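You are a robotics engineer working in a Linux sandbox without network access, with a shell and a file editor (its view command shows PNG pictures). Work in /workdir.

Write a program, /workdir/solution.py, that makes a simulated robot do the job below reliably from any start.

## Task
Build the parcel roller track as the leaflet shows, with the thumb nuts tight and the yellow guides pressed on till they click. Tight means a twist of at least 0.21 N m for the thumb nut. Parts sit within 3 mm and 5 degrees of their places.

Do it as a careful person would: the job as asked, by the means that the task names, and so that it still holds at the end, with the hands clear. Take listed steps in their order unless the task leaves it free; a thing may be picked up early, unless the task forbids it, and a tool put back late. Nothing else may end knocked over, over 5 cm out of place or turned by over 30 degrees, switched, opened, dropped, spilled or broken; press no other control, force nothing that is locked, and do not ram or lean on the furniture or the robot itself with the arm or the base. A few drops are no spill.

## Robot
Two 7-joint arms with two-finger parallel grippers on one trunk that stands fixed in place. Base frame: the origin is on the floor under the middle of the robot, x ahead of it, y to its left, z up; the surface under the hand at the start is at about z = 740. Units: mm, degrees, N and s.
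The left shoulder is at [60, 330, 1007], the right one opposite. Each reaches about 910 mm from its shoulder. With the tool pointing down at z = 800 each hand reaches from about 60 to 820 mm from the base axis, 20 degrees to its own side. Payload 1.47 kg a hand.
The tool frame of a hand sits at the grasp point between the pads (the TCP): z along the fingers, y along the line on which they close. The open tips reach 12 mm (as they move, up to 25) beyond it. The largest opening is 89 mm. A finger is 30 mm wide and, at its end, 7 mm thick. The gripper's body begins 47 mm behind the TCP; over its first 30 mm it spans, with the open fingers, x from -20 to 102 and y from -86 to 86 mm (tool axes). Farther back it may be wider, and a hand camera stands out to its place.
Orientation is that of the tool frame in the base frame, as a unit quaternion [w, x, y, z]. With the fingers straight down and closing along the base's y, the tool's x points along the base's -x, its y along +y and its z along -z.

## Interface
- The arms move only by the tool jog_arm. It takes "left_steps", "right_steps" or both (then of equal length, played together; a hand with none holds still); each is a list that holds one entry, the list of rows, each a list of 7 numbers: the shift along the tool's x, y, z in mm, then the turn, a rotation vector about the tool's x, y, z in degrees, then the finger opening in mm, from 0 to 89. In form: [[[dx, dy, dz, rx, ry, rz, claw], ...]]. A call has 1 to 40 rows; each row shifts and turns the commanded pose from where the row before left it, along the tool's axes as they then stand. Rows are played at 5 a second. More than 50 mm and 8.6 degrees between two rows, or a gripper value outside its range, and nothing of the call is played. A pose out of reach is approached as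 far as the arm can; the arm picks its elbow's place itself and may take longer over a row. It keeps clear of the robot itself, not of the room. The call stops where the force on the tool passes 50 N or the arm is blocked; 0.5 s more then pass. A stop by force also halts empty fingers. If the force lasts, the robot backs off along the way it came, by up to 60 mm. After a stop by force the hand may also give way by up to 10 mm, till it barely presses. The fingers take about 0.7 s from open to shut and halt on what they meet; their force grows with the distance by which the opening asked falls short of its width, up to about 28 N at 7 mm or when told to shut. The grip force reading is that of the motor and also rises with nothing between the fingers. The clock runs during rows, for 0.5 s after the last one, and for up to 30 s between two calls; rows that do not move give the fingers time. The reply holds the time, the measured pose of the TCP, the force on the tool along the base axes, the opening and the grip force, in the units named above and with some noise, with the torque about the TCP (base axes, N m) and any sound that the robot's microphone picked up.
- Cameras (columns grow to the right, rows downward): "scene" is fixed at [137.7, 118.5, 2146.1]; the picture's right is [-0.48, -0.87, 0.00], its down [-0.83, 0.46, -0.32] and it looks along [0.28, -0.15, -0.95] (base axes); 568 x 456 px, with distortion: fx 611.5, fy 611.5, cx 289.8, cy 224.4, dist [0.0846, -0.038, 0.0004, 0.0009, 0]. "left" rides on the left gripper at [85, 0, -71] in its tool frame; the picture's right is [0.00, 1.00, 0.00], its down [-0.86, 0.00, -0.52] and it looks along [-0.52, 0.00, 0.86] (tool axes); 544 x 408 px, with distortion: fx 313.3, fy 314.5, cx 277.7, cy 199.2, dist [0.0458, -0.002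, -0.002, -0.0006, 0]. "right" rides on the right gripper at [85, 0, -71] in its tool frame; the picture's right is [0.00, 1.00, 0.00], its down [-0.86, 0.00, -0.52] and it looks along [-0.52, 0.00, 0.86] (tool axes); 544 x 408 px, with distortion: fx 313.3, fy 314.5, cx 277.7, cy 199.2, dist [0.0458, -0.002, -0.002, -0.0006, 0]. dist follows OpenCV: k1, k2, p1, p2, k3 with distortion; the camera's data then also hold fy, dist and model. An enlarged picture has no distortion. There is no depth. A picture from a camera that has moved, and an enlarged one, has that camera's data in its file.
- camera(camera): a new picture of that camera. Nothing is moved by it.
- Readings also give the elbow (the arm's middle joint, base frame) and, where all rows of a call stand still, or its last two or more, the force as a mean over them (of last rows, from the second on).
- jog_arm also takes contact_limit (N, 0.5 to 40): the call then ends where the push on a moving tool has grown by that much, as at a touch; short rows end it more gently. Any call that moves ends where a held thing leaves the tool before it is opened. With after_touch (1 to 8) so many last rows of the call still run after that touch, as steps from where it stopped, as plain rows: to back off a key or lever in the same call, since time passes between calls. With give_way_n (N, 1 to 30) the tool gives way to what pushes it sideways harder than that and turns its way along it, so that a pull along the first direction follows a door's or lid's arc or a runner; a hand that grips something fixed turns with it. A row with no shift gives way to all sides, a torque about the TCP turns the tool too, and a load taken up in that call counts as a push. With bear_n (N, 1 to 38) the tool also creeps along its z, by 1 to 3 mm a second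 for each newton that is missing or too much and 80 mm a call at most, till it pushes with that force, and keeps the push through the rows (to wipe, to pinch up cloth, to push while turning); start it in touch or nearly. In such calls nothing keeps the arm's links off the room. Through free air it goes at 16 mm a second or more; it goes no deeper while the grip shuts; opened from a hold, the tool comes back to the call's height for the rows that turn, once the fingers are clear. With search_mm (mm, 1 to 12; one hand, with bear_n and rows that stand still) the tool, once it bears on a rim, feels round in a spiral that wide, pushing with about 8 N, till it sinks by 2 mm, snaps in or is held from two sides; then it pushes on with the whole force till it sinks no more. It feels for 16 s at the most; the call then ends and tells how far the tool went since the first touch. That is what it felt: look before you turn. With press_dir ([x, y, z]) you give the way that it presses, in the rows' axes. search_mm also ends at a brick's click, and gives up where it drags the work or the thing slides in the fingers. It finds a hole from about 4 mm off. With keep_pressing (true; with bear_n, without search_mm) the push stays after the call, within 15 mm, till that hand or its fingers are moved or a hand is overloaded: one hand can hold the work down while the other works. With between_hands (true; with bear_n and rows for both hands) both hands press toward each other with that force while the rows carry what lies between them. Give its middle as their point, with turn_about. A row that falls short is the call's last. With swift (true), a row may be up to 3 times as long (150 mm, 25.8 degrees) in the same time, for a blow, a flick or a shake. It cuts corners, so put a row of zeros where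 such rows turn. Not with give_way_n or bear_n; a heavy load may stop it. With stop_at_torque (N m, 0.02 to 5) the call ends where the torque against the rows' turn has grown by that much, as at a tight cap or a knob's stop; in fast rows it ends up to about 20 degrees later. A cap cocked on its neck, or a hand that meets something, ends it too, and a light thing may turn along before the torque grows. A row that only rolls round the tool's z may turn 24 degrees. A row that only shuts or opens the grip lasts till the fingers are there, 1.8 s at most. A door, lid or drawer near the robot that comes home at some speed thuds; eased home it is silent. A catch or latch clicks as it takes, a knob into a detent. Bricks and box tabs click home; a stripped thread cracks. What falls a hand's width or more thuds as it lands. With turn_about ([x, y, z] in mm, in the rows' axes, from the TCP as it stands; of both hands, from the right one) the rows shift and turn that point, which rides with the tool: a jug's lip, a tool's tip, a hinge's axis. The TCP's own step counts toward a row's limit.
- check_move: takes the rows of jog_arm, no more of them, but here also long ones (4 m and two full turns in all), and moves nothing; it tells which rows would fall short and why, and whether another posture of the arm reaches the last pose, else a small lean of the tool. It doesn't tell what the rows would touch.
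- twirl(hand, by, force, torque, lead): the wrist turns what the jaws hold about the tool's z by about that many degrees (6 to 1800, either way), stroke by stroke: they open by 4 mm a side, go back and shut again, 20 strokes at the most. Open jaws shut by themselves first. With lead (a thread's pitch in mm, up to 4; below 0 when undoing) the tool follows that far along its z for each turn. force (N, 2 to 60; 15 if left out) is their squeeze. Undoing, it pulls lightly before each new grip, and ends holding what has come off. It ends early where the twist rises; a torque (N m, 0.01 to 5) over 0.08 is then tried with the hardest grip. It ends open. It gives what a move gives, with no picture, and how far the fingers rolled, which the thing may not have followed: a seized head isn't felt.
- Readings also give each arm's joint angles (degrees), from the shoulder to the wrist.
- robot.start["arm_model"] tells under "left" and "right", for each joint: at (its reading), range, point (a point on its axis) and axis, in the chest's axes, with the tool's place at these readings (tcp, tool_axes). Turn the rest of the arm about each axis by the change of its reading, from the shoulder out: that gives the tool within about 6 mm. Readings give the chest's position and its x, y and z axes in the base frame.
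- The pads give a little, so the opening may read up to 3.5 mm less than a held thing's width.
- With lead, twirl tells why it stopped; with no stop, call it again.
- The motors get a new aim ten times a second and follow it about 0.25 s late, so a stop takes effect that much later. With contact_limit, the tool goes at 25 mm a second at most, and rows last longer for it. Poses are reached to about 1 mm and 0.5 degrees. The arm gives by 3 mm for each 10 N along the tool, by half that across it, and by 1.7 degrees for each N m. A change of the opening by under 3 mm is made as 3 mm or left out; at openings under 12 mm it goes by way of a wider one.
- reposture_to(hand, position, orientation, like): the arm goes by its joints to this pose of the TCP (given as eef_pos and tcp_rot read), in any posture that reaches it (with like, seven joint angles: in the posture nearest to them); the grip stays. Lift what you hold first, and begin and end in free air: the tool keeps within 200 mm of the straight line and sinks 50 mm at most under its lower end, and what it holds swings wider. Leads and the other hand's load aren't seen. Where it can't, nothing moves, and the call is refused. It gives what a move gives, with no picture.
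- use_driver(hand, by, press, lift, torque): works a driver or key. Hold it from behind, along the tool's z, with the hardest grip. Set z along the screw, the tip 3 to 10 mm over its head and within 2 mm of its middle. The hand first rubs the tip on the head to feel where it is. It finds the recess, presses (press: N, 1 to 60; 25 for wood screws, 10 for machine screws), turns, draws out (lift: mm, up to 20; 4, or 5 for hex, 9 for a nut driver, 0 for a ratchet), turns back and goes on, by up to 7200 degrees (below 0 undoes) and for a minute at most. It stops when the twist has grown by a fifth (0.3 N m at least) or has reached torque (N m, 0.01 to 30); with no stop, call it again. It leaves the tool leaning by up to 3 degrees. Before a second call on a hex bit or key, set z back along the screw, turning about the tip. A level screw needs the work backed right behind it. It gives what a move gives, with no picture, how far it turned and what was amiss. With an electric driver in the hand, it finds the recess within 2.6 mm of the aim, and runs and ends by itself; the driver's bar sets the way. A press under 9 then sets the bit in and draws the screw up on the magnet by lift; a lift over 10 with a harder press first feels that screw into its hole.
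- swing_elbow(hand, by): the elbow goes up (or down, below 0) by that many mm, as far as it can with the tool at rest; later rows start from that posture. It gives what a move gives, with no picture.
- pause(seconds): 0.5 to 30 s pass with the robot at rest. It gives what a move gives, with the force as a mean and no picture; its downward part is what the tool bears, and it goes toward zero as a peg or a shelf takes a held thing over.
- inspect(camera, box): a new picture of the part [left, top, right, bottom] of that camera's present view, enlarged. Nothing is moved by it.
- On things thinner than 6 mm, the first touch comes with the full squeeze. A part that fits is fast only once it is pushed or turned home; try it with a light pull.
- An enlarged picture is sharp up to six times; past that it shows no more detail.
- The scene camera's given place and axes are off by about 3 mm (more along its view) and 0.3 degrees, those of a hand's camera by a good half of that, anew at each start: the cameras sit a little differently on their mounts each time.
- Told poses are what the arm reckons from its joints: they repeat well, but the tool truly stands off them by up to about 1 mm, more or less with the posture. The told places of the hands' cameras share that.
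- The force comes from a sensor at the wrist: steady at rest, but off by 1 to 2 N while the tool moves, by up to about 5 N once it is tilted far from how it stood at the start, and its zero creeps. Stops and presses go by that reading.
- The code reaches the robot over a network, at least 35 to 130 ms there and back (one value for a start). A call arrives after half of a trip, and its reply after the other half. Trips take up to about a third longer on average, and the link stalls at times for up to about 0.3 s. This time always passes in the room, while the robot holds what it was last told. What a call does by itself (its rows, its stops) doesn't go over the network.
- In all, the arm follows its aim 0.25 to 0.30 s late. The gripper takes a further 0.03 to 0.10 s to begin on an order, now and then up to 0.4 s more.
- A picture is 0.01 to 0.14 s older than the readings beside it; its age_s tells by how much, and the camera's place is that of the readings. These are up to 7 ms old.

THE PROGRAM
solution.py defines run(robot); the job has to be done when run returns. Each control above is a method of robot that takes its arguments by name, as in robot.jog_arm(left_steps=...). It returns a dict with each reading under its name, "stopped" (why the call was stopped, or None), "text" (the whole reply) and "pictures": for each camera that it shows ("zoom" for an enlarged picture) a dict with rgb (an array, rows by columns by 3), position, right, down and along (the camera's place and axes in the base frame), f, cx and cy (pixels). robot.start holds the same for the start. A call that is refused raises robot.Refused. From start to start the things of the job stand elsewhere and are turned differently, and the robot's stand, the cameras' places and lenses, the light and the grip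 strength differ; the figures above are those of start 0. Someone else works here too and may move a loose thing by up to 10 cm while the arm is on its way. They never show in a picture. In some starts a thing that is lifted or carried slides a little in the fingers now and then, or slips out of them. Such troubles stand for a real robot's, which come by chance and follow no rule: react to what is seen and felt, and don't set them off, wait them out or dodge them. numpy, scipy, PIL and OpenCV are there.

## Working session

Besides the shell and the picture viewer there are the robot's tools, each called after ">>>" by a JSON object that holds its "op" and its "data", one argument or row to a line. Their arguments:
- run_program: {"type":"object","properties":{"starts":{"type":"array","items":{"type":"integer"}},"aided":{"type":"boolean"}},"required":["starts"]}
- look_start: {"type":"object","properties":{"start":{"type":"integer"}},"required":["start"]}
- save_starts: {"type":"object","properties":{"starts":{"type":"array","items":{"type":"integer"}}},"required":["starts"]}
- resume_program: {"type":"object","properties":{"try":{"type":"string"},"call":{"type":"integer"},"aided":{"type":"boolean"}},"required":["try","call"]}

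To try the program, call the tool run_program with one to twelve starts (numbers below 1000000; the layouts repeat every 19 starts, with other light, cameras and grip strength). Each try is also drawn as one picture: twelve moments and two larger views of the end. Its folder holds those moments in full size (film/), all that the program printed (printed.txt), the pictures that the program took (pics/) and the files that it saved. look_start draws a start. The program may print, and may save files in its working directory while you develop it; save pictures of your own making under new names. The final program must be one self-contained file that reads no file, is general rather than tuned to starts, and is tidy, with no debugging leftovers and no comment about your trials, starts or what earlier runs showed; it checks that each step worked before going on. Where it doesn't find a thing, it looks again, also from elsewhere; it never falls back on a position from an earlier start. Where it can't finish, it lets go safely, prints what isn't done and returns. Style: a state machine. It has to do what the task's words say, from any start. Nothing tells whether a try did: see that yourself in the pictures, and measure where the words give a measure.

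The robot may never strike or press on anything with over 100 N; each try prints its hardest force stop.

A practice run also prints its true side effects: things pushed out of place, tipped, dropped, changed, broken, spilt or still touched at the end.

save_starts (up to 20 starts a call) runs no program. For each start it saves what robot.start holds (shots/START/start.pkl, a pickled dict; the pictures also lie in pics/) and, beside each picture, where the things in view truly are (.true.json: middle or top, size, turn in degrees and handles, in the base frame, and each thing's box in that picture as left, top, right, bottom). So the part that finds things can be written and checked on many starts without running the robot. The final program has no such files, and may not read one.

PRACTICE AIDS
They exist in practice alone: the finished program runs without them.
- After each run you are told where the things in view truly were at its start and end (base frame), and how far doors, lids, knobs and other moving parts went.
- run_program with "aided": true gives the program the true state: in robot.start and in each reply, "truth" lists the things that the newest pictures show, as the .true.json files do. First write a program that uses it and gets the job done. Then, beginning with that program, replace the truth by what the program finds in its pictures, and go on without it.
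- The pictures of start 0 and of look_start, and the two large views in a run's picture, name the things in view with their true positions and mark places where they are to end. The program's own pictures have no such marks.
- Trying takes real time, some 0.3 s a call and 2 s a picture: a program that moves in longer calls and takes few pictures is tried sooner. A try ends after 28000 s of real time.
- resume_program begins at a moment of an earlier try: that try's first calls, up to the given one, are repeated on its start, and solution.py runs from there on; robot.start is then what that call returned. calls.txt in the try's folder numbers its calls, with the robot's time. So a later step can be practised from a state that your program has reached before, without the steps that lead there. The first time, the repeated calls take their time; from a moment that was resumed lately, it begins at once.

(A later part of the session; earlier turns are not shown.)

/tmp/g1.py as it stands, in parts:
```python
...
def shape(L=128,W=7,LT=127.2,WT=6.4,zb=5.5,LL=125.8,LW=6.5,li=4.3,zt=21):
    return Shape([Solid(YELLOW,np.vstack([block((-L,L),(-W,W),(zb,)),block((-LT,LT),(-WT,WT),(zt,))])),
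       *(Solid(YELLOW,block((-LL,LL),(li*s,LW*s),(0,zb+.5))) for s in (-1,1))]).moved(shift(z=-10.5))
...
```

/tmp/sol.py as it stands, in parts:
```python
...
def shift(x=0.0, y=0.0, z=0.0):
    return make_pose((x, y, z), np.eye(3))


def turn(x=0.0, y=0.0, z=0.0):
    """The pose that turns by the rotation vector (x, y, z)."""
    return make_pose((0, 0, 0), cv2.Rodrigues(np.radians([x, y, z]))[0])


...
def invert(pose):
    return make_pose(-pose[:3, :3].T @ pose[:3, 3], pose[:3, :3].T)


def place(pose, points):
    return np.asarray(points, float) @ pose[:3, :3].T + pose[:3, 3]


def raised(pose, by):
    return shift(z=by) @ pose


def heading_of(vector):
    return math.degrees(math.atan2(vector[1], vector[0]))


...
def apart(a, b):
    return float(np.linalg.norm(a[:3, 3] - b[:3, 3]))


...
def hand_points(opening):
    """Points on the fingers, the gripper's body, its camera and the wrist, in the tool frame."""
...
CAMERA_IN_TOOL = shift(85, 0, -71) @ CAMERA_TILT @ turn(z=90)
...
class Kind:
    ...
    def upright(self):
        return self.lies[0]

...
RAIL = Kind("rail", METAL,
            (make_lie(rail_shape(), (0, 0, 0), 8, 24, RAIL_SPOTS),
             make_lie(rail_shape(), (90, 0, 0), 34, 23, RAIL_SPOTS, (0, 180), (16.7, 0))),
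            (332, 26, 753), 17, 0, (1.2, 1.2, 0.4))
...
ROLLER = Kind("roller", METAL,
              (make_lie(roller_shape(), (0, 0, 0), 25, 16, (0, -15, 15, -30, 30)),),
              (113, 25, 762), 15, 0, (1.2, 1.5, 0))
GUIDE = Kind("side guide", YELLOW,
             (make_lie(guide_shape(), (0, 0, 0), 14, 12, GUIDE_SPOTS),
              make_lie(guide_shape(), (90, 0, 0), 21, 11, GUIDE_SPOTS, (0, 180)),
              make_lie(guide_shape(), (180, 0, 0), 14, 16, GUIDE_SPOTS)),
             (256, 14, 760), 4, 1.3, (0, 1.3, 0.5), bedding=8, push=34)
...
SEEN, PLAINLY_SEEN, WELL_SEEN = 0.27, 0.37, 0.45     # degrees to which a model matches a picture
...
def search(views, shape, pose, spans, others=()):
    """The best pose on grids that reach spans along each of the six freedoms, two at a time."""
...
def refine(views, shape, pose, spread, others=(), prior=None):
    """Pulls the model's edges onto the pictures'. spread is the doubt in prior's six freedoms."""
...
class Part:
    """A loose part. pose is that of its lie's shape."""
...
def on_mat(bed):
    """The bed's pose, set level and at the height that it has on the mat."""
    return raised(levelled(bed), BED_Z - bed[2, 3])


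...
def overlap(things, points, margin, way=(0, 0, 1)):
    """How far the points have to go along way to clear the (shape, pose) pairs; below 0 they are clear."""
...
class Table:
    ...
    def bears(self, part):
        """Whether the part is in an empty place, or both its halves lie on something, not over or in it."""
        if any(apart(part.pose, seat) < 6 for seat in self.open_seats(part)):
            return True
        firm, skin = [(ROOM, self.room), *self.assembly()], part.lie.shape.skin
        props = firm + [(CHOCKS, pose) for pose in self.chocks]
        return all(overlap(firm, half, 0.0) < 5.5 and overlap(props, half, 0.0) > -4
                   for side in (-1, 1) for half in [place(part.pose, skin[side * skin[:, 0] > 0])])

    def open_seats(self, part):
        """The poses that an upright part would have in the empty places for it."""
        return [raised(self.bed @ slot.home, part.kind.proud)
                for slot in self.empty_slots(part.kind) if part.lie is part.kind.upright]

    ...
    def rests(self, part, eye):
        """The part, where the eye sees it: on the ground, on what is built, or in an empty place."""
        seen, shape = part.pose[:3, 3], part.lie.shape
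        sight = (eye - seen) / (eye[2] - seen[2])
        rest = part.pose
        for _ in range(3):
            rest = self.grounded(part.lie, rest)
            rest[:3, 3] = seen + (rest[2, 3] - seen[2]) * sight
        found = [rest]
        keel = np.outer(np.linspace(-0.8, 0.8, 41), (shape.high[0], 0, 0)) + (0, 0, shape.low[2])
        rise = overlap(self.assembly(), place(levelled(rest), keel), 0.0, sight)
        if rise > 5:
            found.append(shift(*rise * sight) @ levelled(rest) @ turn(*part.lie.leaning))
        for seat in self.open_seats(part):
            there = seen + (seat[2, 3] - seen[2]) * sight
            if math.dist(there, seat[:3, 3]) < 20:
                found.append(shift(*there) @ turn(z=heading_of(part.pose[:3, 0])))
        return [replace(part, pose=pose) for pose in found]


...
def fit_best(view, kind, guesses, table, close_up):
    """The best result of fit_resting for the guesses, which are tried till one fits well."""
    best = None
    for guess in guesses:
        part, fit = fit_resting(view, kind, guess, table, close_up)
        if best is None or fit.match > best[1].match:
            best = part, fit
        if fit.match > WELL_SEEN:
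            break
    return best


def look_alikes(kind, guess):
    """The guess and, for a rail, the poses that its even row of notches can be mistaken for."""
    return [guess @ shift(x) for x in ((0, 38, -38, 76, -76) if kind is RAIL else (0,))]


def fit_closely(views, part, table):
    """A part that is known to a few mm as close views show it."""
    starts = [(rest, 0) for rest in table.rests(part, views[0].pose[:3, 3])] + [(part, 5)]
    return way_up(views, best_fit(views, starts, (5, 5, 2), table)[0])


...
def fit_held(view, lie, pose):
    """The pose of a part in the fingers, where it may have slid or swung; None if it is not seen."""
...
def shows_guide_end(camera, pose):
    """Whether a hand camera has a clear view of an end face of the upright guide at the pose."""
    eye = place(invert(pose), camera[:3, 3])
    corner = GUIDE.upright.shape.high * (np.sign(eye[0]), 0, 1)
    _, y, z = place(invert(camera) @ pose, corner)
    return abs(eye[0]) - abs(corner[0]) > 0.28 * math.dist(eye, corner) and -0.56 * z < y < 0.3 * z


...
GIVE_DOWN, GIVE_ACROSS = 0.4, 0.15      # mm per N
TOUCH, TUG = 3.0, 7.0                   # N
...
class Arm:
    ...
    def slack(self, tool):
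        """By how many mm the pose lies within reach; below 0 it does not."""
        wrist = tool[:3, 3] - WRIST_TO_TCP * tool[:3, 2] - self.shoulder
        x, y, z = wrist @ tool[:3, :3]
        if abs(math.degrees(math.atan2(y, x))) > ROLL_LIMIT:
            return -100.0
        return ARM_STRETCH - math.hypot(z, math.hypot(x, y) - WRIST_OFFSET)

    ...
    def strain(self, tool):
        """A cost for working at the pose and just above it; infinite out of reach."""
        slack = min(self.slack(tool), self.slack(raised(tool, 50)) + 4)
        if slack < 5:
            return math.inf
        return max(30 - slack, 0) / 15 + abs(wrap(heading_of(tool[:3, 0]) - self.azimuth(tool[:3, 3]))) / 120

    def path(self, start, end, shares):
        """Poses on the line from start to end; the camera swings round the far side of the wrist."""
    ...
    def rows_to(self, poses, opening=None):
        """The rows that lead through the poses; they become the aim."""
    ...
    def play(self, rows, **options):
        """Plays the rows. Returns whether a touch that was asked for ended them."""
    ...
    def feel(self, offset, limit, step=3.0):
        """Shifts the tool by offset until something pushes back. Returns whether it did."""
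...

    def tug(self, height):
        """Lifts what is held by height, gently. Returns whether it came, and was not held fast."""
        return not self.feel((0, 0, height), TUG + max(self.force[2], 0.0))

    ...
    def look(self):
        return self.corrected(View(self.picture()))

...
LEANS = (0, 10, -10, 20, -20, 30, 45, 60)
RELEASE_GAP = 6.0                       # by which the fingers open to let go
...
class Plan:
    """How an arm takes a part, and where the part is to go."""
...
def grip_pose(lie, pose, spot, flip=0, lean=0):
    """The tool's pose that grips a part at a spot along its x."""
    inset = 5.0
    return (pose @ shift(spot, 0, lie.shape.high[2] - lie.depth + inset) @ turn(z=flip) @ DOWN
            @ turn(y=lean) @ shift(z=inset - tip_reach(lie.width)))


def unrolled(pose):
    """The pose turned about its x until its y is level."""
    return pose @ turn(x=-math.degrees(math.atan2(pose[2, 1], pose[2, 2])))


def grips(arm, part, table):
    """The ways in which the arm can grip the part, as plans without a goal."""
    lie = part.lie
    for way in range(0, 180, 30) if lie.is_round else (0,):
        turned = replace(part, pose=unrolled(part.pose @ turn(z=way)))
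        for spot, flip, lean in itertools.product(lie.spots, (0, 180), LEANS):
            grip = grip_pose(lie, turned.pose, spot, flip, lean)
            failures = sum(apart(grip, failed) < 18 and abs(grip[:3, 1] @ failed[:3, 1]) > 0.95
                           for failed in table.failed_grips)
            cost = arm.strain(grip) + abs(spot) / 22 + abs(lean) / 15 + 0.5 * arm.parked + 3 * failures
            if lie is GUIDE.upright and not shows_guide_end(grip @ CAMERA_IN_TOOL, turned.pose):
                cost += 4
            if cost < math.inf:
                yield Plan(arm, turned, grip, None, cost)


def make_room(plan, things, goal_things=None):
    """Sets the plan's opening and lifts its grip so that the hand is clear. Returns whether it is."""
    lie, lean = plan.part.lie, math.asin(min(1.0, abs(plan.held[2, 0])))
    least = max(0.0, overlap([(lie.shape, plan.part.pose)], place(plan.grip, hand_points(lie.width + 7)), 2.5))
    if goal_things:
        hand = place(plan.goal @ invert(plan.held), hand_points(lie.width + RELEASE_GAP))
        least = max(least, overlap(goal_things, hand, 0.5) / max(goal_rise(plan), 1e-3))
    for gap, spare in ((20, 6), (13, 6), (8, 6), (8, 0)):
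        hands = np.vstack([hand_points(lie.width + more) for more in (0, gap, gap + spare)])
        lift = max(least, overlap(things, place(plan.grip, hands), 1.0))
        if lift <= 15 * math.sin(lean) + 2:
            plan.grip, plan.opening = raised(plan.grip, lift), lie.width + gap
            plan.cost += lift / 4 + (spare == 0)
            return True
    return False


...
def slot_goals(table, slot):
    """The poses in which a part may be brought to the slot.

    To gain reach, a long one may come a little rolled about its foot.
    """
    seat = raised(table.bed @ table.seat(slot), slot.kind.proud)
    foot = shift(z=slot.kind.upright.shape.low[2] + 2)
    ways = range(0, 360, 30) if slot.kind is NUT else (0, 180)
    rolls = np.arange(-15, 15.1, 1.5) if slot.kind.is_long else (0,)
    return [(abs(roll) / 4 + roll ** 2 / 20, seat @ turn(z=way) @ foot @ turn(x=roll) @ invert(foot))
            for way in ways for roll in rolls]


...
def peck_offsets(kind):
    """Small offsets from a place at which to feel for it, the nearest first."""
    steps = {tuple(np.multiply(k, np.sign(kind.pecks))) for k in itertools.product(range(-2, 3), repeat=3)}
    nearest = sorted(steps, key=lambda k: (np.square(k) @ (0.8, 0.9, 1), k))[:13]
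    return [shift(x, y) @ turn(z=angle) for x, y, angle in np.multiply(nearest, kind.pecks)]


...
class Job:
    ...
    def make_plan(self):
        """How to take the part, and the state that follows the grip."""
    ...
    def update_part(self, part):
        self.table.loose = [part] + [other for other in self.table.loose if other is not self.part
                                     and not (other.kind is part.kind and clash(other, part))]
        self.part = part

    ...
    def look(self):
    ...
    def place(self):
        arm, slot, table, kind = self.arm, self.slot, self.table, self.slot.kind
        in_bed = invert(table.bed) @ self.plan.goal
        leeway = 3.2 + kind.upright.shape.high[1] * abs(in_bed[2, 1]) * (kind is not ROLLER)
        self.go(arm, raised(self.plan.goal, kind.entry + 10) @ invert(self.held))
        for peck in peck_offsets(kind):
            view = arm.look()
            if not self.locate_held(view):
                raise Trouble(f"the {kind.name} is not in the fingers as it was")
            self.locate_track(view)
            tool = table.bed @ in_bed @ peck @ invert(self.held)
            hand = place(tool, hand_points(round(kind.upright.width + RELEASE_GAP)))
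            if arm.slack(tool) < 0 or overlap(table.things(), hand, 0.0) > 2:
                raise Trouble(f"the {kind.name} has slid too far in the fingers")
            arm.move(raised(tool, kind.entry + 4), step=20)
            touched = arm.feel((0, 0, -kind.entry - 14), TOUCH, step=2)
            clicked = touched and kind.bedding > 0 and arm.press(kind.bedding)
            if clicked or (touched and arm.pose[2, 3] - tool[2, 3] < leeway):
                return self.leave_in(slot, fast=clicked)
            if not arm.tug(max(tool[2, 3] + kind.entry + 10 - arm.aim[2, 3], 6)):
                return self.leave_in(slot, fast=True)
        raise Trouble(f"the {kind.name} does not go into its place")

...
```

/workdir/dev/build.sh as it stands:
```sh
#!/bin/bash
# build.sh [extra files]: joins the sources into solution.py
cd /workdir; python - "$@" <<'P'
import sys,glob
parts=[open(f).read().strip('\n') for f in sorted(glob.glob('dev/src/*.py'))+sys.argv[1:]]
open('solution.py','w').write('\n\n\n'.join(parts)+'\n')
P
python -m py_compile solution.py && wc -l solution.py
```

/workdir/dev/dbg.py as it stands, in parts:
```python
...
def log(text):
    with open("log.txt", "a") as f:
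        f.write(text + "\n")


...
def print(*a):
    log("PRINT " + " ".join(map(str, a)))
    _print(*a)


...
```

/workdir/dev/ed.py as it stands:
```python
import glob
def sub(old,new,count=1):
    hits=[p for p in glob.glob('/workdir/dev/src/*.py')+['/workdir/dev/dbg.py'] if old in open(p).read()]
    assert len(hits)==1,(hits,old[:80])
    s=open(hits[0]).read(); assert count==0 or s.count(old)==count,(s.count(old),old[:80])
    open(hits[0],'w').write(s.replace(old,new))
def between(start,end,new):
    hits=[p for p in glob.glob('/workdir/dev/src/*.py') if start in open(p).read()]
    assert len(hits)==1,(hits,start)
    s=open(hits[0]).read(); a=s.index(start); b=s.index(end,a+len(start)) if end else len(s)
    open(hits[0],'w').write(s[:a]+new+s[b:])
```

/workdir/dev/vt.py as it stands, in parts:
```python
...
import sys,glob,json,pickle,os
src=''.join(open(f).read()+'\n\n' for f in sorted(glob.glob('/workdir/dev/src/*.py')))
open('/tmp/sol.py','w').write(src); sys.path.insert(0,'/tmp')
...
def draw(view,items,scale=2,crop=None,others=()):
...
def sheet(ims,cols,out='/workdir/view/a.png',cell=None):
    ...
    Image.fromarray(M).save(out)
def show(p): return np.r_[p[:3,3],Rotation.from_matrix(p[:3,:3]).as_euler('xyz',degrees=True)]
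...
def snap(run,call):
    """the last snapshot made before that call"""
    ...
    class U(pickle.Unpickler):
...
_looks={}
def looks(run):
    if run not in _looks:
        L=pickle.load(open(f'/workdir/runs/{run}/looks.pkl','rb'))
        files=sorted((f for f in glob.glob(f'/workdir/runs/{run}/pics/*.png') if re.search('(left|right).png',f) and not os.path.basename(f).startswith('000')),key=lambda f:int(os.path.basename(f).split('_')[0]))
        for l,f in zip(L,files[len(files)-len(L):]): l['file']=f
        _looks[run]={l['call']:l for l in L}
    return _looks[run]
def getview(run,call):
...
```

```bash
cd /workdir/dev && rm -rf /tmp/src_027 && cp -r src /tmp/src_027 && cat > /tmp/e1.py <<'P'
import sys; sys.path.insert(0,'/workdir/dev')
from ed import *
sub('''    def tug(self, height):''','''    def lower(self, depth, idle):
        """Like feel, straight down; but it gives way to a push from the side, and goes on.

        idle is the force with the load hanging free.
        """
        bottom = self.aim[2, 3] - depth
        for _ in range(4):
            if not self.feel((0, 0, bottom - self.aim[2, 3]), TOUCH, step=2):
                return False
            aside = (self.force - idle)[:2]
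            if np.linalg.norm(aside) < 2 or self.aim[2, 3] < bottom + 2:
                break
            self.play(self.rows_to([shift(*1.7 * GIVE_ACROSS * aside) @ self.aim] * 2))
        return True

    def tug(self, height):''')
sub('''        for peck in peck_offsets(kind):
            view = arm.look()''','''        idle = arm.force
        for peck in peck_offsets(kind):
            view = arm.look()''')
sub("touched = arm.feel((0, 0, -kind.entry - 14), TOUCH, step=2)","touched = arm.lower(kind.entry + 14, idle)")
between('def grips(arm, part, table):','def make_room','''def rolled(pose, shape, roll):
    """The pose turned about the line along the foot of its shape."""
    foot = shift(z=shape.low[2] + 2)
    return pose @ foot @ turn(x=roll) @ invert(foot)


def grips(arm, part, table):
    """The ways in which the arm can grip the part, as plans without a goal.

    Where the reach is short, the fingers roll a long part a little as they close on it.
    """
    lie = part.lie
    ways = range(0, 180, 30) if lie.is_round else (0,)
    rolls = (0, 6, -6, 9, -9, 12, -12) if part.kind.is_long else (0,)
    for way, spot, flip, lean in itertools.product(ways, lie.spots, (0, 180), LEANS):
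        for roll in rolls:
            pose = rolled(unrolled(part.pose @ turn(z=way)), lie.shape, roll)
            grip = grip_pose(lie, pose, spot, flip, lean)
            if arm.strain(grip) == math.inf:
                continue
            failures = sum(apart(grip, failed) < 18 and abs(grip[:3, 1] @ failed[:3, 1]) > 0.95
                           for failed in table.failed_grips)
            blind = lie is GUIDE.upright and not shows_guide_end(grip @ CAMERA_IN_TOOL, pose)
            cost = (arm.strain(grip) + abs(spot) / 22 + abs(lean) / 15 + abs(roll) + 0.5 * arm.parked
                    + 3 * failures + 4 * blind)
            yield Plan(arm, replace(part, pose=pose), grip, None, cost)
            break


''')
sub('''    foot = shift(z=slot.kind.upright.shape.low[2] + 2)
    ways''','''    ways''')
sub('''seat @ turn(z=way) @ foot @ turn(x=roll) @ invert(foot))''','''rolled(seat @ turn(z=way), slot.kind.upright.shape, roll))''')
sub('''        for seat in self.open_seats(part):
            there = seen + (seat[2, 3] - seen[2]) * sight
            if math.dist(there, seat[:3, 3]) < 20:
                found.append(shift(*there) @ turn(z=heading_of(part.pose[:3, 0])))''','''        ends_up = (0, -1, 1) if part.kind in (RAIL, ROLLER) else (0,)
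        for seat, end_up in itertools.product(self.open_seats(part), ends_up):
            rise = end_up * part.kind.entry
            there = seen + (seat[2, 3] + abs(rise) / 2 - seen[2]) * sight
            if math.dist(there[:2], seat[:2, 3]) < 20:
                found.append(shift(*there) @ turn(z=heading_of(part.pose[:3, 0]))
                             @ turn(y=math.degrees(rise / (0.92 * shape.size[0]))))''')
sub('''"""The part, where the eye sees it: on the ground, on what is built, or in an empty place."""''','''"""The part, where the eye sees it: on the ground, on what is built, or in an empty place.

        There a rail or a roller may have gone down at one end only.
        """''')
sub("if any(apart(part.pose, seat) < 6 for seat in self.open_seats(part)):","if any(apart(part.pose, seat) < 4 + part.kind.entry / 2 for seat in self.open_seats(part)):")
sub('''which are tried till one fits well."""''','''from afar the first good one will do."""''')
sub('''for the guesses, from afar''','''for the guesses; from afar''')
sub('''        if fit.match > WELL_SEEN:
            break
    return best''','''        if fit.match > WELL_SEEN and not close_up:
            break
    return best''')
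P
python /tmp/e1.py && cat > /tmp/t1.py <<'P'
import sys; sys.path.insert(0,'/workdir/dev')
from vt import *
import time
run='027_start20'
L=looks(run)
for call in sorted(L):
    if call<177: continue
    job,st=snap(run,call)
    v=getview(run,call); t=time.time()
    part,fit=fit_best(v,RAIL,look_alikes(RAIL,job.part.pose),job.table,True)
    part=fit_closely([v],part,job.table)
    print(call,st.name,show(job.part.pose),'->',round(fit.match,2),show(part.pose),round(time.time()-t,1))
    if call<190:
        job.update_part(part); t=time.time()
        p,after=job.make_plan()
        print('  ',after,p and (p.arm.side,round(p.cost,1),show(invert(p.held)),show(p.grip),show(p.goal)),round(time.time()-t,1))
P
sed -i 's/def looks(run):/def looks(run):/' vt.py; python /tmp/t1.py
```

```text
180 LOOK [803.58  24.11 773.    -0.     0.01 -90.58] -> 0.66 [799.6   28.85 782.39  -0.     3.19 -89.21] 16.0
   State.SET_DOWN None 3.3
185 LOOK [800.53 -46.6  779.54   0.04   4.54 -89.16] -> 0.61 [798.96  28.13 782.37  -0.     3.19 -89.38] 14.7
   State.SET_DOWN None 3.4
190 LOOK [799.09  28.65 780.88  -0.09   2.69 -89.42] -> 0.64 [799.74  28.96 782.39  -0.     3.19 -89.23] 16.4
195 LOOK [800.67 -46.69 779.18   0.04   4.19 -89.15] -> 0.59 [799.11  28.12 782.37  -0.     3.19 -89.38] 16.1
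200 LOOK [799.24  28.38 780.63  -0.13   2.93 -89.4 ] -> 0.62 [799.88  29.16 782.39  -0.     3.19 -89.22] 16.3
205 LOOK [800.8  -46.75 779.49  -0.     4.03 -89.16] -> 0.62 [799.1   28.09 782.37  -0.     3.19 -89.38] 16.0
210 LOOK [799.84  29.68 773.88  -0.     0.   -89.68] -> 0.58 [799.9   28.87 782.39  -0.     3.19 -89.22] 17.1
215 LOOK [800.83 -46.81 779.29   0.07   4.01 -89.17] -> 0.62 [799.12  28.61 782.38  -0.     3.19 -89.35] 15.9
220 LOOK [799.27  28.7  780.63  -0.12   2.76 -89.39] -> 0.64 [799.83  28.91 782.39  -0.     3.19 -89.23] 15.9
225 LOOK [800.25  -9.1  781.2    0.04   3.83 -89.18] -> 0.62 [798.95  28.05 782.37  -0.     3.18 -89.35] 15.9
```

```bash
cd /workdir/dev && cat > /tmp/t2.py <<'P'
import sys; sys.path.insert(0,'/workdir/dev')
from vt import *
run='027_start20'
job,st=snap(run,180)
part=Part(RAIL,RAIL.upright,shift(799.6,28.85,782.39)@turn(z=-89.2)@turn(y=3.19))
job.update_part(part)
things=job.table.things(but=part)
for arm in job.arms:
    for p in grips(arm,part,job.table):
        g=p.grip.copy(); ok=make_room(p,things)
        print(arm.side,round(p.cost,1),show(invert(p.held)),show(p.part.pose)[3],round(arm.slack(g)),ok)
P
python /tmp/t2.py
```

```text
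right 20.5 [101.59   0.    16.1  180.    20.     0.  ] 12.000000000000004 7 False
right 20.3 [101.59   0.    16.1  180.   -20.   180.  ] 12.000000000000004 7 False
right 20.8 [104.63  -0.    14.68 180.   -30.   180.  ] 12.000000000000004 10 False
right 22.1 [108.62   0.    11.62 180.   -45.   180.  ] 12.000000000000004 6 False
left 17.6 [-28.63   0.    14.68 180.   -30.     0.  ] 12.000000000000004 7 False
left 18.4 [-32.62   0.    11.62 180.   -45.     0.  ] 12.000000000000004 9 False
left 18.4 [-63.59   0.    16.1  180.   -20.     0.  ] 12.000000000000004 10 False
left 18.7 [-66.63   0.    14.68 180.   -30.     0.  ] 12.000000000000004 15 False
left 17.4 [-70.62   0.    11.62 180.   -45.     0.  ] 8.999999999999993 5 False
left 18.6 [-63.59   0.    16.1  180.    20.   180.  ] 12.000000000000004 10 False
left 19.4 [-98.34   0.    16.97 180.   -10.     0.  ] 12.000000000000004 11 False
left 17.4 [-101.59    0.     16.1   180.    -20.      0.  ] 8.999999999999993 6 False
left 17.8 [-104.63    0.     14.68  180.    -30.      0.  ] 8.999999999999993 11 False
left 18.9 [-108.62   -0.     11.62  180.    -45.      0.  ] 8.999999999999993 9 False
left 23.2 [-111.68   -0.      7.63  180.    -60.      0.  ] 12.000000000000004 6 False
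left 19.6 [-98.34   0.    16.97 180.    10.   180.  ] 12.000000000000004 11 False
left 17.6 [-101.59    0.     16.1   180.     20.    180.  ] 8.999999999999993 6 False
```

```bash
cd /workdir/dev && cat > /tmp/e2.py <<'P'
import sys; sys.path.insert(0,'/workdir/dev')
from ed import *
between('def make_room(plan','def cheapest','''def make_room(plan, things, goal_things=None):
    """Sets the plan's opening and lifts its grip so that the hand is clear. Returns whether it is."""
    lie, to_tool = plan.part.lie, invert(plan.held)
    least = overlap([(lie.shape, np.eye(4))], place(to_tool, hand_points(lie.width + 7)), 2.5)
    if goal_things:
        hand = place(plan.goal @ to_tool, hand_points(lie.width + RELEASE_GAP))
        least = max(least, overlap(goal_things, hand, 0.5) / max(plan.goal[2, 2], 1e-3))
    for gap, spare in ((20, 6), (13, 6), (8, 6), (8, 0)):
        hands = np.vstack([hand_points(lie.width + more) for more in (0, gap, gap + spare)])
        lift = max(0.0, least, overlap(things, place(plan.grip, hands), 1.0))
        if lift <= 15 * abs(to_tool[2, 0]) + 2:
            plan.grip, plan.opening = plan.part.pose @ raised(to_tool, lift), lie.width + gap
            plan.cost += lift / 4 + (spare == 0)
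            return True
    return False


''')
P
python /tmp/e2.py; python /tmp/t2.py; sed -i 's/if call<177: continue/if not 177<call<186: continue/' /tmp/t1.py; python /tmp/t1.py
```

```text
right 21.0 [101.59   0.    17.72 180.    20.     0.  ] 12.000000000000004 7 True
right 20.7 [101.59   0.    17.72 180.   -20.   180.  ] 12.000000000000004 7 True
right 21.7 [104.63  -0.    18.28 180.   -30.   180.  ] 12.000000000000004 10 True
right 23.6 [108.62   0.    17.48 180.   -45.   180.  ] 12.000000000000004 6 True
left 18.5 [-28.63   0.    18.28 180.   -30.     0.  ] 12.000000000000004 7 True
left 19.9 [-32.62   0.    17.48 180.   -45.     0.  ] 12.000000000000004 9 True
left 18.8 [-63.59   0.    17.72 180.   -20.     0.  ] 12.000000000000004 10 True
left 19.6 [-66.63   0.    18.28 180.   -30.     0.  ] 12.000000000000004 15 True
left 18.9 [-70.62  -0.    17.48 180.   -45.     0.  ] 8.999999999999993 5 True
left 19.0 [-63.59   0.    17.72 180.    20.   180.  ] 12.000000000000004 10 True
left 19.4 [-98.34   0.    16.97 180.   -10.     0.  ] 12.000000000000004 11 True
left 17.8 [-101.59   -0.     17.72  180.    -20.      0.  ] 8.999999999999993 6 True
left 18.7 [-104.63    0.     18.28  180.    -30.      0.  ] 8.999999999999993 11 True
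left 20.4 [-108.62   -0.     17.48  180.    -45.      0.  ] 8.999999999999993 9 True
left 25.0 [-111.68    0.     14.78  180.    -60.      0.  ] 12.000000000000004 6 True
left 19.6 [-98.34   0.    16.97 180.    10.   180.  ] 12.000000000000004 11 True
left 18.0 [-101.59    0.     17.72  180.     20.    180.  ] 8.999999999999993 6 True
180 LOOK [803.58  24.11 773.    -0.     0.01 -90.58] -> 0.66 [799.6   28.85 782.39  -0.     3.19 -89.21] 16.1
   State.PLACE ('left', np.float64(27.1), array([-101.59,   -0.  ,   17.72,  180.  ,  -20.  ,    0.  ]), array([ 793.09,  129.23,  805.34, -170.62,  -16.56,  -92.41]), array([798.39,  29.92, 773.69,   9.  ,  -0.  , -89.95])) 0.2
185 LOOK [800.53 -46.6  779.54   0.04   4.54 -89.16] -> 0.61 [798.96  28.13 782.37  -0.     3.19 -89.38] 15.7
   State.PLACE ('left', np.float64(26.6), array([-101.59,    0.  ,   17.72,  180.  ,  -20.  ,    0.  ]), array([ 792.75,  128.53,  805.32, -170.62,  -16.56,  -92.58]), array([798.39,  29.92, 773.69,   9.  ,  -0.  , -89.95])) 0.2
```

```bash
cd /workdir/dev && echo '{"troubles":9,"clock":900,"until":2}' > conf.json && ./build.sh dev/dbg.py
```

```text
2262 solution.py
```

>>> {"op": "run_program", "data": {
  "starts": [20,39,58,77,96,115],
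  "aided": true
}}

```text
start 20: the program ran to its end; ended at 194 s after 139 calls; force stops 0; side effects: none; picture: runs/028_start20/film.png
truly, at the start (base frame, mm): notched rail middle [685.0, -205.0, 766.0], turned 0.0 degrees; notched rail middle [685.0, -265.0, 766.0], turned 0.0 degrees; steel roller middle [773.0, 270.0, 761.0], turned -90.0 degrees; steel roller middle [597.0, 270.0, 761.0], turned -90.0 degrees; steel roller middle [773.0, 328.0, 761.0], turned -90.0 degrees; steel roller middle [597.0, 328.0, 761.0], turned -90.0 degrees; steel roller middle [773.0, 386.0, 761.0], turned -90.0 degrees; steel roller middle [597.0, 386.0, 761.0], turned -90.0 degrees; steel roller middle [773.0, 444.0, 761.0], turned -90.0 degrees; end stop middle [570.0, -110.0, 780.0], turned -90.0 degrees; side guide middle [685.0, -325.0, 759.0], turned 0.0 degrees; side guide middle [782.0, -353.0, 759.0], turned 180.0 degrees; thumb nut middle [586.0, 34.0, 767.0], turned 4.0 degrees; thumb nut middle [496.0, -87.0, 758.0], turned -170.0 degrees; thumb nut middle [528.0, 48.0, 767.0], turned 173.0 degrees; thumb nut middle [510.0, -17.0, 767.0], turned -161.0 degrees
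truly, at the end (base frame, mm): notched rail middle [800.0, 30.0, 773.0], turned -90.0 degrees; notched rail middle [669.0, 30.0, 773.0], turned 90.0 degrees; steel roller middle [773.0, 270.0, 761.0], turned -90.0 degrees; steel roller middle [597.0, 270.0, 761.0], turned -90.0 degrees; steel roller middle [773.0, 328.0, 761.0], turned -90.0 degrees; steel roller middle [597.0, 328.0, 761.0], turned -90.0 degrees; steel roller middle [773.0, 386.0, 761.0], turned -90.0 degrees; steel roller middle [597.0, 386.0, 761.0], turned -90.0 degrees; steel roller middle [773.0, 444.0, 761.0], turned -90.0 degrees; end stop middle [570.0, -110.0, 780.0], turned -90.0 degrees; side guide middle [685.0, -325.0, 759.0], turned 0.0 degrees; side guide middle [782.0, -353.0, 759.0], turned 180.0 degrees; thumb nut middle [586.0, 34.0, 767.0], turned 4.0 degrees; thumb nut middle [496.0, -87.0, 758.0], turned -170.0 degrees; thumb nut middle [528.0, 48.0, 767.0], turned 173.0 degrees; thumb nut middle [510.0, -17.0, 767.0], turned -161.0 degrees
t=194 calls=139 pics=69 cpu=44 troubles=0 done=xx.............. []

start 39: the program ran to its end; ended at 171 s after 95 calls; force stops 0; side effects: none; picture: runs/028_start39/film.png
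truly, at the start (base frame, mm): notched rail middle [685.0, -205.0, 766.0], turned 0.0 degrees; notched rail middle [685.0, -265.0, 766.0], turned 0.0 degrees; steel roller middle [773.0, 270.0, 761.0], turned -90.0 degrees; steel roller middle [597.0, 270.0, 761.0], turned -90.0 degrees; steel roller middle [773.0, 328.0, 761.0], turned -90.0 degrees; steel roller middle [597.0, 328.0, 761.0], turned -90.0 degrees; steel roller middle [773.0, 386.0, 761.0], turned -90.0 degrees; steel roller middle [597.0, 386.0, 761.0], turned -90.0 degrees; steel roller middle [773.0, 444.0, 761.0], turned -90.0 degrees; end stop middle [570.0, -110.0, 780.0], turned -90.0 degrees; side guide middle [685.0, -325.0, 759.0], turned 0.0 degrees; side guide middle [782.0, -353.0, 759.0], turned 180.0 degrees; thumb nut middle [586.0, 34.0, 767.0], turned 4.0 degrees; thumb nut middle [496.0, -87.0, 758.0], turned -170.0 degrees; thumb nut middle [528.0, 48.0, 767.0], turned 173.0 degrees; thumb nut middle [510.0, -17.0, 767.0], turned -161.0 degrees
truly, at the end (base frame, mm): notched rail middle [800.0, 30.0, 773.0], turned -90.0 degrees; notched rail middle [669.0, 30.0, 773.0], turned 90.0 degrees; steel roller middle [773.0, 270.0, 761.0], turned -90.0 degrees; steel roller middle [597.0, 270.0, 761.0], turned -90.0 degrees; steel roller middle [773.0, 328.0, 761.0], turned -90.0 degrees; steel roller middle [597.0, 328.0, 761.0], turned -90.0 degrees; steel roller middle [773.0, 386.0, 761.0], turned -90.0 degrees; steel roller middle [597.0, 386.0, 761.0], turned -90.0 degrees; steel roller middle [773.0, 444.0, 761.0], turned -90.0 degrees; end stop middle [570.0, -110.0, 780.0], turned -90.0 degrees; side guide middle [685.0, -325.0, 759.0], turned 0.0 degrees; side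 guide middle [782.0, -353.0, 759.0], turned 180.0 degrees; thumb nut middle [586.0, 34.0, 767.0], turned 4.0 degrees; thumb nut middle [496.0, -87.0, 758.0], turned -170.0 degrees; thumb nut middle [528.0, 48.0, 767.0], turned 173.0 degrees; thumb nut middle [510.0, -17.0, 767.0], turned -161.0 degrees
t=170 calls=95 pics=45 cpu=39 troubles=0 done=xx.............. []

start 58: the program ran to its end; ended at 164 s after 95 calls; force stops 0; side effects: none; picture: runs/028_start58/film.png
truly, at the start (base frame, mm): notched rail middle [685.0, -205.0, 766.0], turned 0.0 degrees; notched rail middle [685.0, -265.0, 766.0], turned 0.0 degrees; steel roller middle [773.0, 270.0, 761.0], turned -90.0 degrees; steel roller middle [597.0, 270.0, 761.0], turned -90.0 degrees; steel roller middle [773.0, 328.0, 761.0], turned -90.0 degrees; steel roller middle [597.0, 328.0, 761.0], turned -90.0 degrees; steel roller middle [773.0, 386.0, 761.0], turned -90.0 degrees; steel roller middle [597.0, 386.0, 761.0], turned -90.0 degrees; steel roller middle [773.0, 444.0, 761.0], turned -90.0 degrees; end stop middle [570.0, -110.0, 780.0], turned -90.0 degrees; side guide middle [685.0, -325.0, 759.0], turned 0.0 degrees; side guide middle [782.0, -353.0, 759.0], turned 180.0 degrees; thumb nut middle [586.0, 34.0, 767.0], turned 4.0 degrees; thumb nut middle [496.0, -87.0, 758.0], turned -170.0 degrees; thumb nut middle [528.0, 48.0, 767.0], turned 173.0 degrees; thumb nut middle [510.0, -17.0, 767.0], turned -161.0 degrees
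truly, at the end (base frame, mm): notched rail middle [800.0, 31.0, 773.0], turned -90.0 degrees; notched rail middle [669.0, 31.0, 773.0], turned 90.0 degrees; steel roller middle [773.0, 270.0, 761.0], turned -90.0 degrees; steel roller middle [597.0, 270.0, 761.0], turned -90.0 degrees; steel roller middle [773.0, 328.0, 761.0], turned -90.0 degrees; steel roller middle [597.0, 328.0, 761.0], turned -90.0 degrees; steel roller middle [773.0, 386.0, 761.0], turned -90.0 degrees; steel roller middle [597.0, 386.0, 761.0], turned -90.0 degrees; steel roller middle [773.0, 444.0, 761.0], turned -90.0 degrees; end stop middle [570.0, -110.0, 780.0], turned -90.0 degrees; side guide middle [685.0, -325.0, 759.0], turned 0.0 degrees; side guide middle [782.0, -353.0, 759.0], turned 180.0 degrees; thumb nut middle [586.0, 34.0, 767.0], turned 4.0 degrees; thumb nut middle [496.0, -87.0, 758.0], turned -170.0 degrees; thumb nut middle [528.0, 48.0, 767.0], turned 173.0 degrees; thumb nut middle [510.0, -17.0, 767.0], turned -161.0 degrees
t=164 calls=95 pics=45 cpu=37 troubles=0 done=xx.............. []

start 77: the program ran to its end; ended at 240 s after 137 calls; force stops 0; side effects: none; picture: runs/028_start77/film.png
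truly, at the start (base frame, mm): notched rail middle [685.0, -205.0, 766.0], turned 0.0 degrees; notched rail middle [685.0, -265.0, 766.0], turned 0.0 degrees; steel roller middle [773.0, 270.0, 761.0], turned -90.0 degrees; steel roller middle [597.0, 270.0, 761.0], turned -90.0 degrees; steel roller middle [773.0, 328.0, 761.0], turned -90.0 degrees; steel roller middle [597.0, 328.0, 761.0], turned -90.0 degrees; steel roller middle [773.0, 386.0, 761.0], turned -90.0 degrees; steel roller middle [597.0, 386.0, 761.0], turned -90.0 degrees; steel roller middle [773.0, 444.0, 761.0], turned -90.0 degrees; end stop middle [570.0, -110.0, 780.0], turned -90.0 degrees; side guide middle [685.0, -325.0, 759.0], turned 0.0 degrees; side guide middle [782.0, -353.0, 759.0], turned 180.0 degrees; thumb nut middle [586.0, 34.0, 767.0], turned 4.0 degrees; thumb nut middle [496.0, -87.0, 758.0], turned -170.0 degrees; thumb nut middle [528.0, 48.0, 767.0], turned 173.0 degrees; thumb nut middle [510.0, -17.0, 767.0], turned -161.0 degrees
truly, at the end (base frame, mm): notched rail middle [800.0, 31.0, 773.0], turned -90.0 degrees; notched rail middle [669.0, 31.0, 773.0], turned 90.0 degrees; steel roller middle [773.0, 270.0, 761.0], turned -90.0 degrees; steel roller middle [597.0, 270.0, 761.0], turned -90.0 degrees; steel roller middle [773.0, 328.0, 761.0], turned -90.0 degrees; steel roller middle [597.0, 328.0, 761.0], turned -90.0 degrees; steel roller middle [773.0, 386.0, 761.0], turned -90.0 degrees; steel roller middle [597.0, 386.0, 761.0], turned -90.0 degrees; steel roller middle [773.0, 444.0, 761.0], turned -90.0 degrees; end stop middle [570.0, -110.0, 780.0], turned -90.0 degrees; side guide middle [685.0, -325.0, 759.0], turned 0.0 degrees; side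 guide middle [782.0, -353.0, 759.0], turned 180.0 degrees; thumb nut middle [586.0, 34.0, 767.0], turned 4.0 degrees; thumb nut middle [496.0, -87.0, 758.0], turned -170.0 degrees; thumb nut middle [528.0, 48.0, 767.0], turned 173.0 degrees; thumb nut middle [510.0, -17.0, 767.0], turned -161.0 degrees
Trouble in PLACE: the right arm stopped: stopped in row 6 (right hand): the held thing left the tool; the commanded pose is now the measured one
t=240 calls=137 pics=68 cpu=63 troubles=1 done=xx.............. []

start 96: the program ran to its end; ended at 159 s after 95 calls; force stops 0; side effects: none; picture: runs/028_start96/film.png
truly, at the start (base frame, mm): notched rail middle [685.0, -205.0, 766.0], turned 0.0 degrees; notched rail middle [685.0, -265.0, 766.0], turned 0.0 degrees; steel roller middle [773.0, 270.0, 761.0], turned -90.0 degrees; steel roller middle [597.0, 270.0, 761.0], turned -90.0 degrees; steel roller middle [773.0, 328.0, 761.0], turned -90.0 degrees; steel roller middle [597.0, 328.0, 761.0], turned -90.0 degrees; steel roller middle [773.0, 386.0, 761.0], turned -90.0 degrees; steel roller middle [597.0, 386.0, 761.0], turned -90.0 degrees; steel roller middle [773.0, 444.0, 761.0], turned -90.0 degrees; end stop middle [570.0, -110.0, 780.0], turned -90.0 degrees; side guide middle [685.0, -325.0, 759.0], turned 0.0 degrees; side guide middle [782.0, -353.0, 759.0], turned 180.0 degrees; thumb nut middle [586.0, 34.0, 767.0], turned 4.0 degrees; thumb nut middle [496.0, -87.0, 758.0], turned -170.0 degrees; thumb nut middle [528.0, 48.0, 767.0], turned 173.0 degrees; thumb nut middle [510.0, -17.0, 767.0], turned -161.0 degrees
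truly, at the end (base frame, mm): notched rail middle [800.0, 31.0, 773.0], turned -90.0 degrees; notched rail middle [669.0, 31.0, 773.0], turned 90.0 degrees; steel roller middle [773.0, 270.0, 761.0], turned -90.0 degrees; steel roller middle [597.0, 270.0, 761.0], turned -90.0 degrees; steel roller middle [773.0, 328.0, 761.0], turned -90.0 degrees; steel roller middle [597.0, 328.0, 761.0], turned -90.0 degrees; steel roller middle [773.0, 386.0, 761.0], turned -90.0 degrees; steel roller middle [597.0, 386.0, 761.0], turned -90.0 degrees; steel roller middle [773.0, 444.0, 761.0], turned -90.0 degrees; end stop middle [570.0, -110.0, 780.0], turned -90.0 degrees; side guide middle [685.0, -325.0, 759.0], turned 0.0 degrees; side guide middle [782.0, -353.0, 759.0], turned 180.0 degrees; thumb nut middle [586.0, 34.0, 767.0], turned 4.0 degrees; thumb nut middle [496.0, -87.0, 758.0], turned -170.0 degrees; thumb nut middle [528.0, 48.0, 767.0], turned 173.0 degrees; thumb nut middle [510.0, -17.0, 767.0], turned -161.0 degrees
t=159 calls=95 pics=45 cpu=38 troubles=0 done=xx.............. []

start 115: the program ran to its end; ended at 179 s after 119 calls; force stops 0; side effects: none; picture: runs/028_start115/film.png
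truly, at the start (base frame, mm): notched rail middle [685.0, -205.0, 766.0], turned 0.0 degrees; notched rail middle [685.0, -265.0, 766.0], turned 0.0 degrees; steel roller middle [773.0, 270.0, 761.0], turned -90.0 degrees; steel roller middle [597.0, 270.0, 761.0], turned -90.0 degrees; steel roller middle [773.0, 328.0, 761.0], turned -90.0 degrees; steel roller middle [597.0, 328.0, 761.0], turned -90.0 degrees; steel roller middle [773.0, 386.0, 761.0], turned -90.0 degrees; steel roller middle [597.0, 386.0, 761.0], turned -90.0 degrees; steel roller middle [773.0, 444.0, 761.0], turned -90.0 degrees; end stop middle [570.0, -110.0, 780.0], turned -90.0 degrees; side guide middle [685.0, -325.0, 759.0], turned 0.0 degrees; side guide middle [782.0, -353.0, 759.0], turned 180.0 degrees; thumb nut middle [586.0, 34.0, 767.0], turned 4.0 degrees; thumb nut middle [496.0, -87.0, 758.0], turned -170.0 degrees; thumb nut middle [528.0, 48.0, 767.0], turned 173.0 degrees; thumb nut middle [510.0, -17.0, 767.0], turned -161.0 degrees
truly, at the end (base frame, mm): notched rail middle [800.0, 31.0, 773.0], turned -90.0 degrees; notched rail middle [669.0, 31.0, 773.0], turned 90.0 degrees; steel roller middle [773.0, 270.0, 761.0], turned -90.0 degrees; steel roller middle [597.0, 270.0, 761.0], turned -90.0 degrees; steel roller middle [773.0, 328.0, 761.0], turned -90.0 degrees; steel roller middle [597.0, 328.0, 761.0], turned -90.0 degrees; steel roller middle [773.0, 386.0, 761.0], turned -90.0 degrees; steel roller middle [597.0, 386.0, 761.0], turned -90.0 degrees; steel roller middle [773.0, 444.0, 761.0], turned -90.0 degrees; end stop middle [570.0, -110.0, 780.0], turned -90.0 degrees; side guide middle [685.0, -325.0, 759.0], turned 0.0 degrees; side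 guide middle [782.0, -353.0, 759.0], turned 180.0 degrees; thumb nut middle [586.0, 34.0, 767.0], turned 4.0 degrees; thumb nut middle [496.0, -87.0, 758.0], turned -170.0 degrees; thumb nut middle [528.0, 48.0, 767.0], turned 173.0 degrees; thumb nut middle [510.0, -17.0, 767.0], turned -161.0 degrees
t=178 calls=119 pics=65 cpu=44 troubles=0 done=xx.............. []
```

```bash
cd /workdir && python dev/sum.py 028_start20 028_start39 028_start58 028_start77 028_start96 028_start115 | cut -c1-600; awk '/^PLACE call/{n++} n==1' runs/028_start20/log.txt | awk '/^CHECK call/{exit} {print}' | cut -c1-150 | head -70
```

```text
028_start20
 CALI#0 FIND#20 CHEC#32 T.66 SURV#35
  1 rail  #85 t86 c.61 l(-102,-20) c.64 H.63(1.6,-3.2,1.8) T.67 H.70(-.1,-.1,.1) T.68 H.72(-.0,-.2,-.2) T.67 H.72(.1,-.2,.1) T.65 H.72(-.0,.2,-.1) T.67 T.67 L.65[0.2 0.1 0.1]
  2 rail  #121 t147 c.57 r(-3,-10) c.52 H.72(.4,-1.0,.4) T.77 T.62 L.60[ 0.2 -0.3 0.2]
028_start39
 CALI#0 FIND#20 CHEC#32 T.74 SURV#35
  1 rail  #61 t68 c.56 l(-105,-30) c.60 H.73(.8,-4.2,3.0) T.71 T.63 L.61[0.4 0.2 0.2]
  2 rail  #77 t122 c.61 r(-3,-10) c.62 H.73(1.2,.3,.2) T.78 T.69 L.65[ 0.2 -0.1 0.1]
028_start58
 CALI#0 FIND#20 CHEC#32 T.68 SURV#35
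  1 rail  #61 t63 c.62 l(-102,-20) c.64 H.68(1.0,-.3,.5) T.45 T.64 L.67[0.3 0.1 0.1]
  2 rail  #77 t116 c.62 r(-3,-10) c.56 H.64(.1,.5,.1) T.77 T.62 L.61[ 0.1 -0.3 0.3]
028_start77
 CALI#0 FIND#20 CHEC#32 T.57 SURV#35
  1 rail  #61 t66 c.61 l(-102,-20) c.66 H.69(1.1,-.4,.7) T.37 T.65 L.68[0.3 0. 0. ]
  2 rail  #77 t119 c.48 r(-3,-10) c.50 !!PLACE: the right arm stopped: stopped in row 6 (ri RECO#89 CHEC#92 T.56 SURV#95
  2 rail  #121 t183 c.47 r(-3,-10) c.53 H.68(.9,1.1,-.0) T.73 T.51 L.50[ 0.3 -0.2 0.1]
028_start96
 CALI#0 FIND#20 CHEC#32 T.68 SURV#35
  1 rail  #61 t61 c.61 l(-102,-20) c.61 H.64(1.8,-6.1,1.8) T.28 T.66 L.65[ 0.3 -0.3 0.1]
  2 rail  #77 t113 c.56 r(-3,-10) c.60 H.71(.8,.3,.1) T.75 T.59 L.55[ 0.3 -0.1 0.1]
028_start115
 CALI#0 FIND#20 CHEC#32 T.70 SURV#35
  1 rail  #85 t92 c.54 l(-102,-20) c.59 H.63(-.7,-.7,-.3) T.56 T.62 L.59[0.3 0.2 0.1]
  2 rail  #101 t132 c.57 r(-3,-10) c.59 H.71(-.2,.6,.1) T.78 T.62 L.60[ 0.4 -0.2 0.1]
PLACE call 94 t=109 cpu=32 slot 1 rail
   #95 t=114.7 jog_arm l n=25  p=[794.7, 130.2, 818.2] F=[-0.1, -0.5, -0.6] T=[-0.26, -0.02, -0.01] w=8.1  
   #96 camera left
  held [0.44, 0.63] change [1.6, 1.0, -3.2, 0.0, 1.8, -0.1] pose [799.2, 26.8, 799.0, 9.3, 0.8, -89.7]
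  track match 0.67/26 change [-0.86, 0.98, 0.12, 0.0, 0.0, -0.02] bed [735.3, 29.6, 755.8, 0.0, -0.0, -90.0]
   #97 t=115.9 jog_arm l n=2  p=[795.1, 132.8, 810.7] F=[-0.3, -1.4, -3.3] T=[0.31, -0.03, -0.03] w=8.1  
   #98 t=117.6 jog_arm l n=16 {'contact_limit': 3.0} p=[795.2, 133.1, 803.9] F=[1.3, -1.0, -3.1] T=[0.3, -0.05, -0.07] w=8.1 stopped in row 6 (left ha
   #99 t=119.2 jog_arm l n=5 {'contact_limit': 7.0} p=[794.9, 133.2, 817.6] F=[0.2, -0.2, -2.9] T=[0.24, 0.02, -0.01] w=8.1  
   #100 camera left
  held [0.63, 0.7] change [-0.1, -0.1, -0.1, -0.0, 0.1, 0.0] pose [799.1, 29.7, 799.3, 9.2, 0.3, -89.8]
  track match 0.68/25 change [-0.08, 0.11, 0.01, 0.0, -0.0, -0.03] bed [735.4, 29.6, 755.8, 0.0, -0.0, -90.0]
   #101 t=120.3 jog_arm l n=2  p=[794.7, 133.8, 812.1] F=[-0.5, -1.2, -2.1] T=[0.03, -0.03, -0.06] w=8.1  
   #102 t=121.8 jog_arm l n=16 {'contact_limit': 3.0} p=[794.6, 133.5, 806.9] F=[0.7, -3.1, -2.2] T=[0.17, -0.04, 0.02] w=8.1 stopped in row 5 (left h
   #103 t=122.8 jog_arm l n=2  p=[795.0, 133.6, 806.5] F=[-0.2, -2.8, -2.1] T=[0.0, -0.02, -0.01] w=8.1  
   #104 t=124.2 jog_arm l n=14 {'contact_limit': 3.0} p=[795.6, 133.5, 802.9] F=[1.7, -2.1, -3.0] T=[0.11, -0.07, -0.09] w=8.1 stopped in row 4 (left 
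   #105 t=125.2 jog_arm l n=2  p=[795.5, 133.4, 803.4] F=[0.8, -1.4, -3.2] T=[0.21, -0.06, -0.05] w=8.1  
   #106 t=126.4 jog_arm l n=12 {'contact_limit': 3.0} p=[795.8, 133.5, 800.7] F=[1.0, -0.7, -3.4] T=[0.27, -0.08, -0.05] w=8.1 stopped in row 3 (left 
   #107 t=128.2 jog_arm l n=6 {'contact_limit': 7.0} p=[795.5, 133.9, 818.1] F=[-0.2, -0.1, -2.7] T=[0.24, -0.03, 0.02] w=8.1  
   #108 camera left
  held [0.65, 0.72] change [-0.0, -0.2, -0.2, -0.0, -0.2, 0.1] pose [799.2, 30.3, 800.2, 9.2, -0.2, -89.9]
  track match 0.67/25 change [0.02, -0.13, 0.02, -0.0, 0.0, -0.01] bed [735.2, 29.6, 755.8, 0.0, -0.0, -90.0]
   #109 t=129.4 jog_arm l n=2  p=[795.5, 132.7, 811.7] F=[-0.2, -0.3, -2.6] T=[0.28, -0.01, 0.02] w=8.1  
   #110 t=131.6 jog_arm l n=16 {'contact_limit': 3.0} p=[796.0, 131.8, 798.3] F=[1.2, -0.1, -2.8] T=[0.25, -0.03, -0.06] w=8.1 stopped in row 8 (left 
   #111 t=133.6 jog_arm l n=7 {'contact_limit': 7.0} p=[794.9, 132.2, 818.3] F=[-0.3, -0.5, -2.8] T=[0.3, -0.04, 0.02] w=8.1  
   #112 camera left
  held [0.63, 0.72] change [0.1, 0.1, -0.2, -0.0, 0.1, -0.0] pose [798.5, 28.5, 799.8, 8.8, 0.2, -90.0]
  track match 0.65/25 change [-0.06, -0.05, 0.01, -0.0, 0.0, -0.01] bed [735.2, 29.7, 755.8, 0.0, -0.0, -90.0]
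   #113 t=134.7 jog_arm l n=2  p=[793.7, 133.6, 812.2] F=[-0.1, -0.4, -2.4] T=[0.3, 0.0, 0.01] w=8.1  
   #114 t=136.3 jog_arm l n=16 {'contact_limit': 3.0} p=[793.9, 133.6, 807.5] F=[-0.2, -0.3, -1.6] T=[0.06, -0.03, 0.0] w=8.1 stopped in row 5 (left h
   #115 t=137.7 jog_arm l n=4 {'contact_limit': 7.0} p=[793.7, 133.5, 817.3] F=[0.0, -0.3, -2.8] T=[0.29, 0.01, 0.0] w=8.1  
   #116 camera left
  held [0.63, 0.72] change [-0.0, -0.1, 0.2, 0.0, -0.1, 0.1] pose [796.9, 29.9, 798.9, 8.9, 0.1, -90.1]
  track match 0.67/25 change [0.02, -0.03, -0.02, 0.0, -0.0, -0.03] bed [735.2, 29.7, 755.8, 0.0, -0.0, -90.1]
   #117 t=138.9 jog_arm l n=2  p=[796.6, 133.6, 811.6] F=[-0.2, -0.4, -2.7] T=[0.28, -0.02, 0.02] w=8.1  
   #118 t=142.0 jog_arm l n=16 {'contact_limit': 3.0} p=[796.3, 133.1, 792.2] F=[-0.1, -0.3, -2.0] T=[0.05, -0.01, 0.03] w=8.1 stopped in row 13 (left
   #119 t=143.1 jog_arm l n=2  p=[796.8, 132.9, 792.3] F=[1.2, -0.2, 0.5] T=[0.03, -0.03, 0.03] w=14.0  
```

```bash
cd /workdir/dev && cat > /tmp/t3.py <<'P'
import sys; sys.path.insert(0,'/workdir/dev')
from vt import *
ims=[]
for run in ['028_start96','028_start77','028_start58','028_start39']:
    L=looks(run)
    calls=[int(l.split()[2]) for l in open(f'/workdir/runs/{run}/log.txt') if l.startswith('PLACE call')]
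    call=min(c for c in L if c>calls[0])
    job,st=snap(run,call); v=getview(run,call)
    pose=fit_held(v,job.part.lie,v.tool@job.held)
    table=job.table; others=[(job.part.lie.shape,pose)]
    prior=on_mat(table.bed)
    rough = search([v], table.track, prior, (5, 5, 0, 0, 0, 1.25), others)
    fit = refine([v], table.track, rough, (1.7, 1.7, 0.7, 0.01, 0.01, 0.4), others, prior)
    print(run,call,show(prior),show(fit.pose),fit.match,fit.amount)
    ims.append(draw(v,[(table.track,fit.pose)],scale=1.2,others=others))
sheet(ims,2)
P
python /tmp/t3.py
```

```text
028_start96 72 [734.53  30.95 756.     0.     0.   -89.96] [734.83  29.67 755.88   0.    -0.   -89.95] 0.2821564538642436 25.014392514463918Traceback (most recent call last):
  File "/tmp/t3.py", line 12, in <module>
    rough = search([v], table.track, prior, (5, 5, 0, 0, 0, 1.25), others)
  File "/tmp/sol.py", line 579, in search
    outlines = outlines_of(views, shape, pose, others)
  File "/tmp/sol.py", line 555, in outlines_of
    if apart(at, pose) < 100 + (other.size.max() + shape.size.max()) / 2]
       ~~~~~^^^^^^^^^^
  File "/tmp/sol.py", line 80, in apart
    return float(np.linalg.norm(a[:3, 3] - b[:3, 3]))
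                                ~^^^^^^^
TypeError: 'NoneType' object is not subscriptable
```

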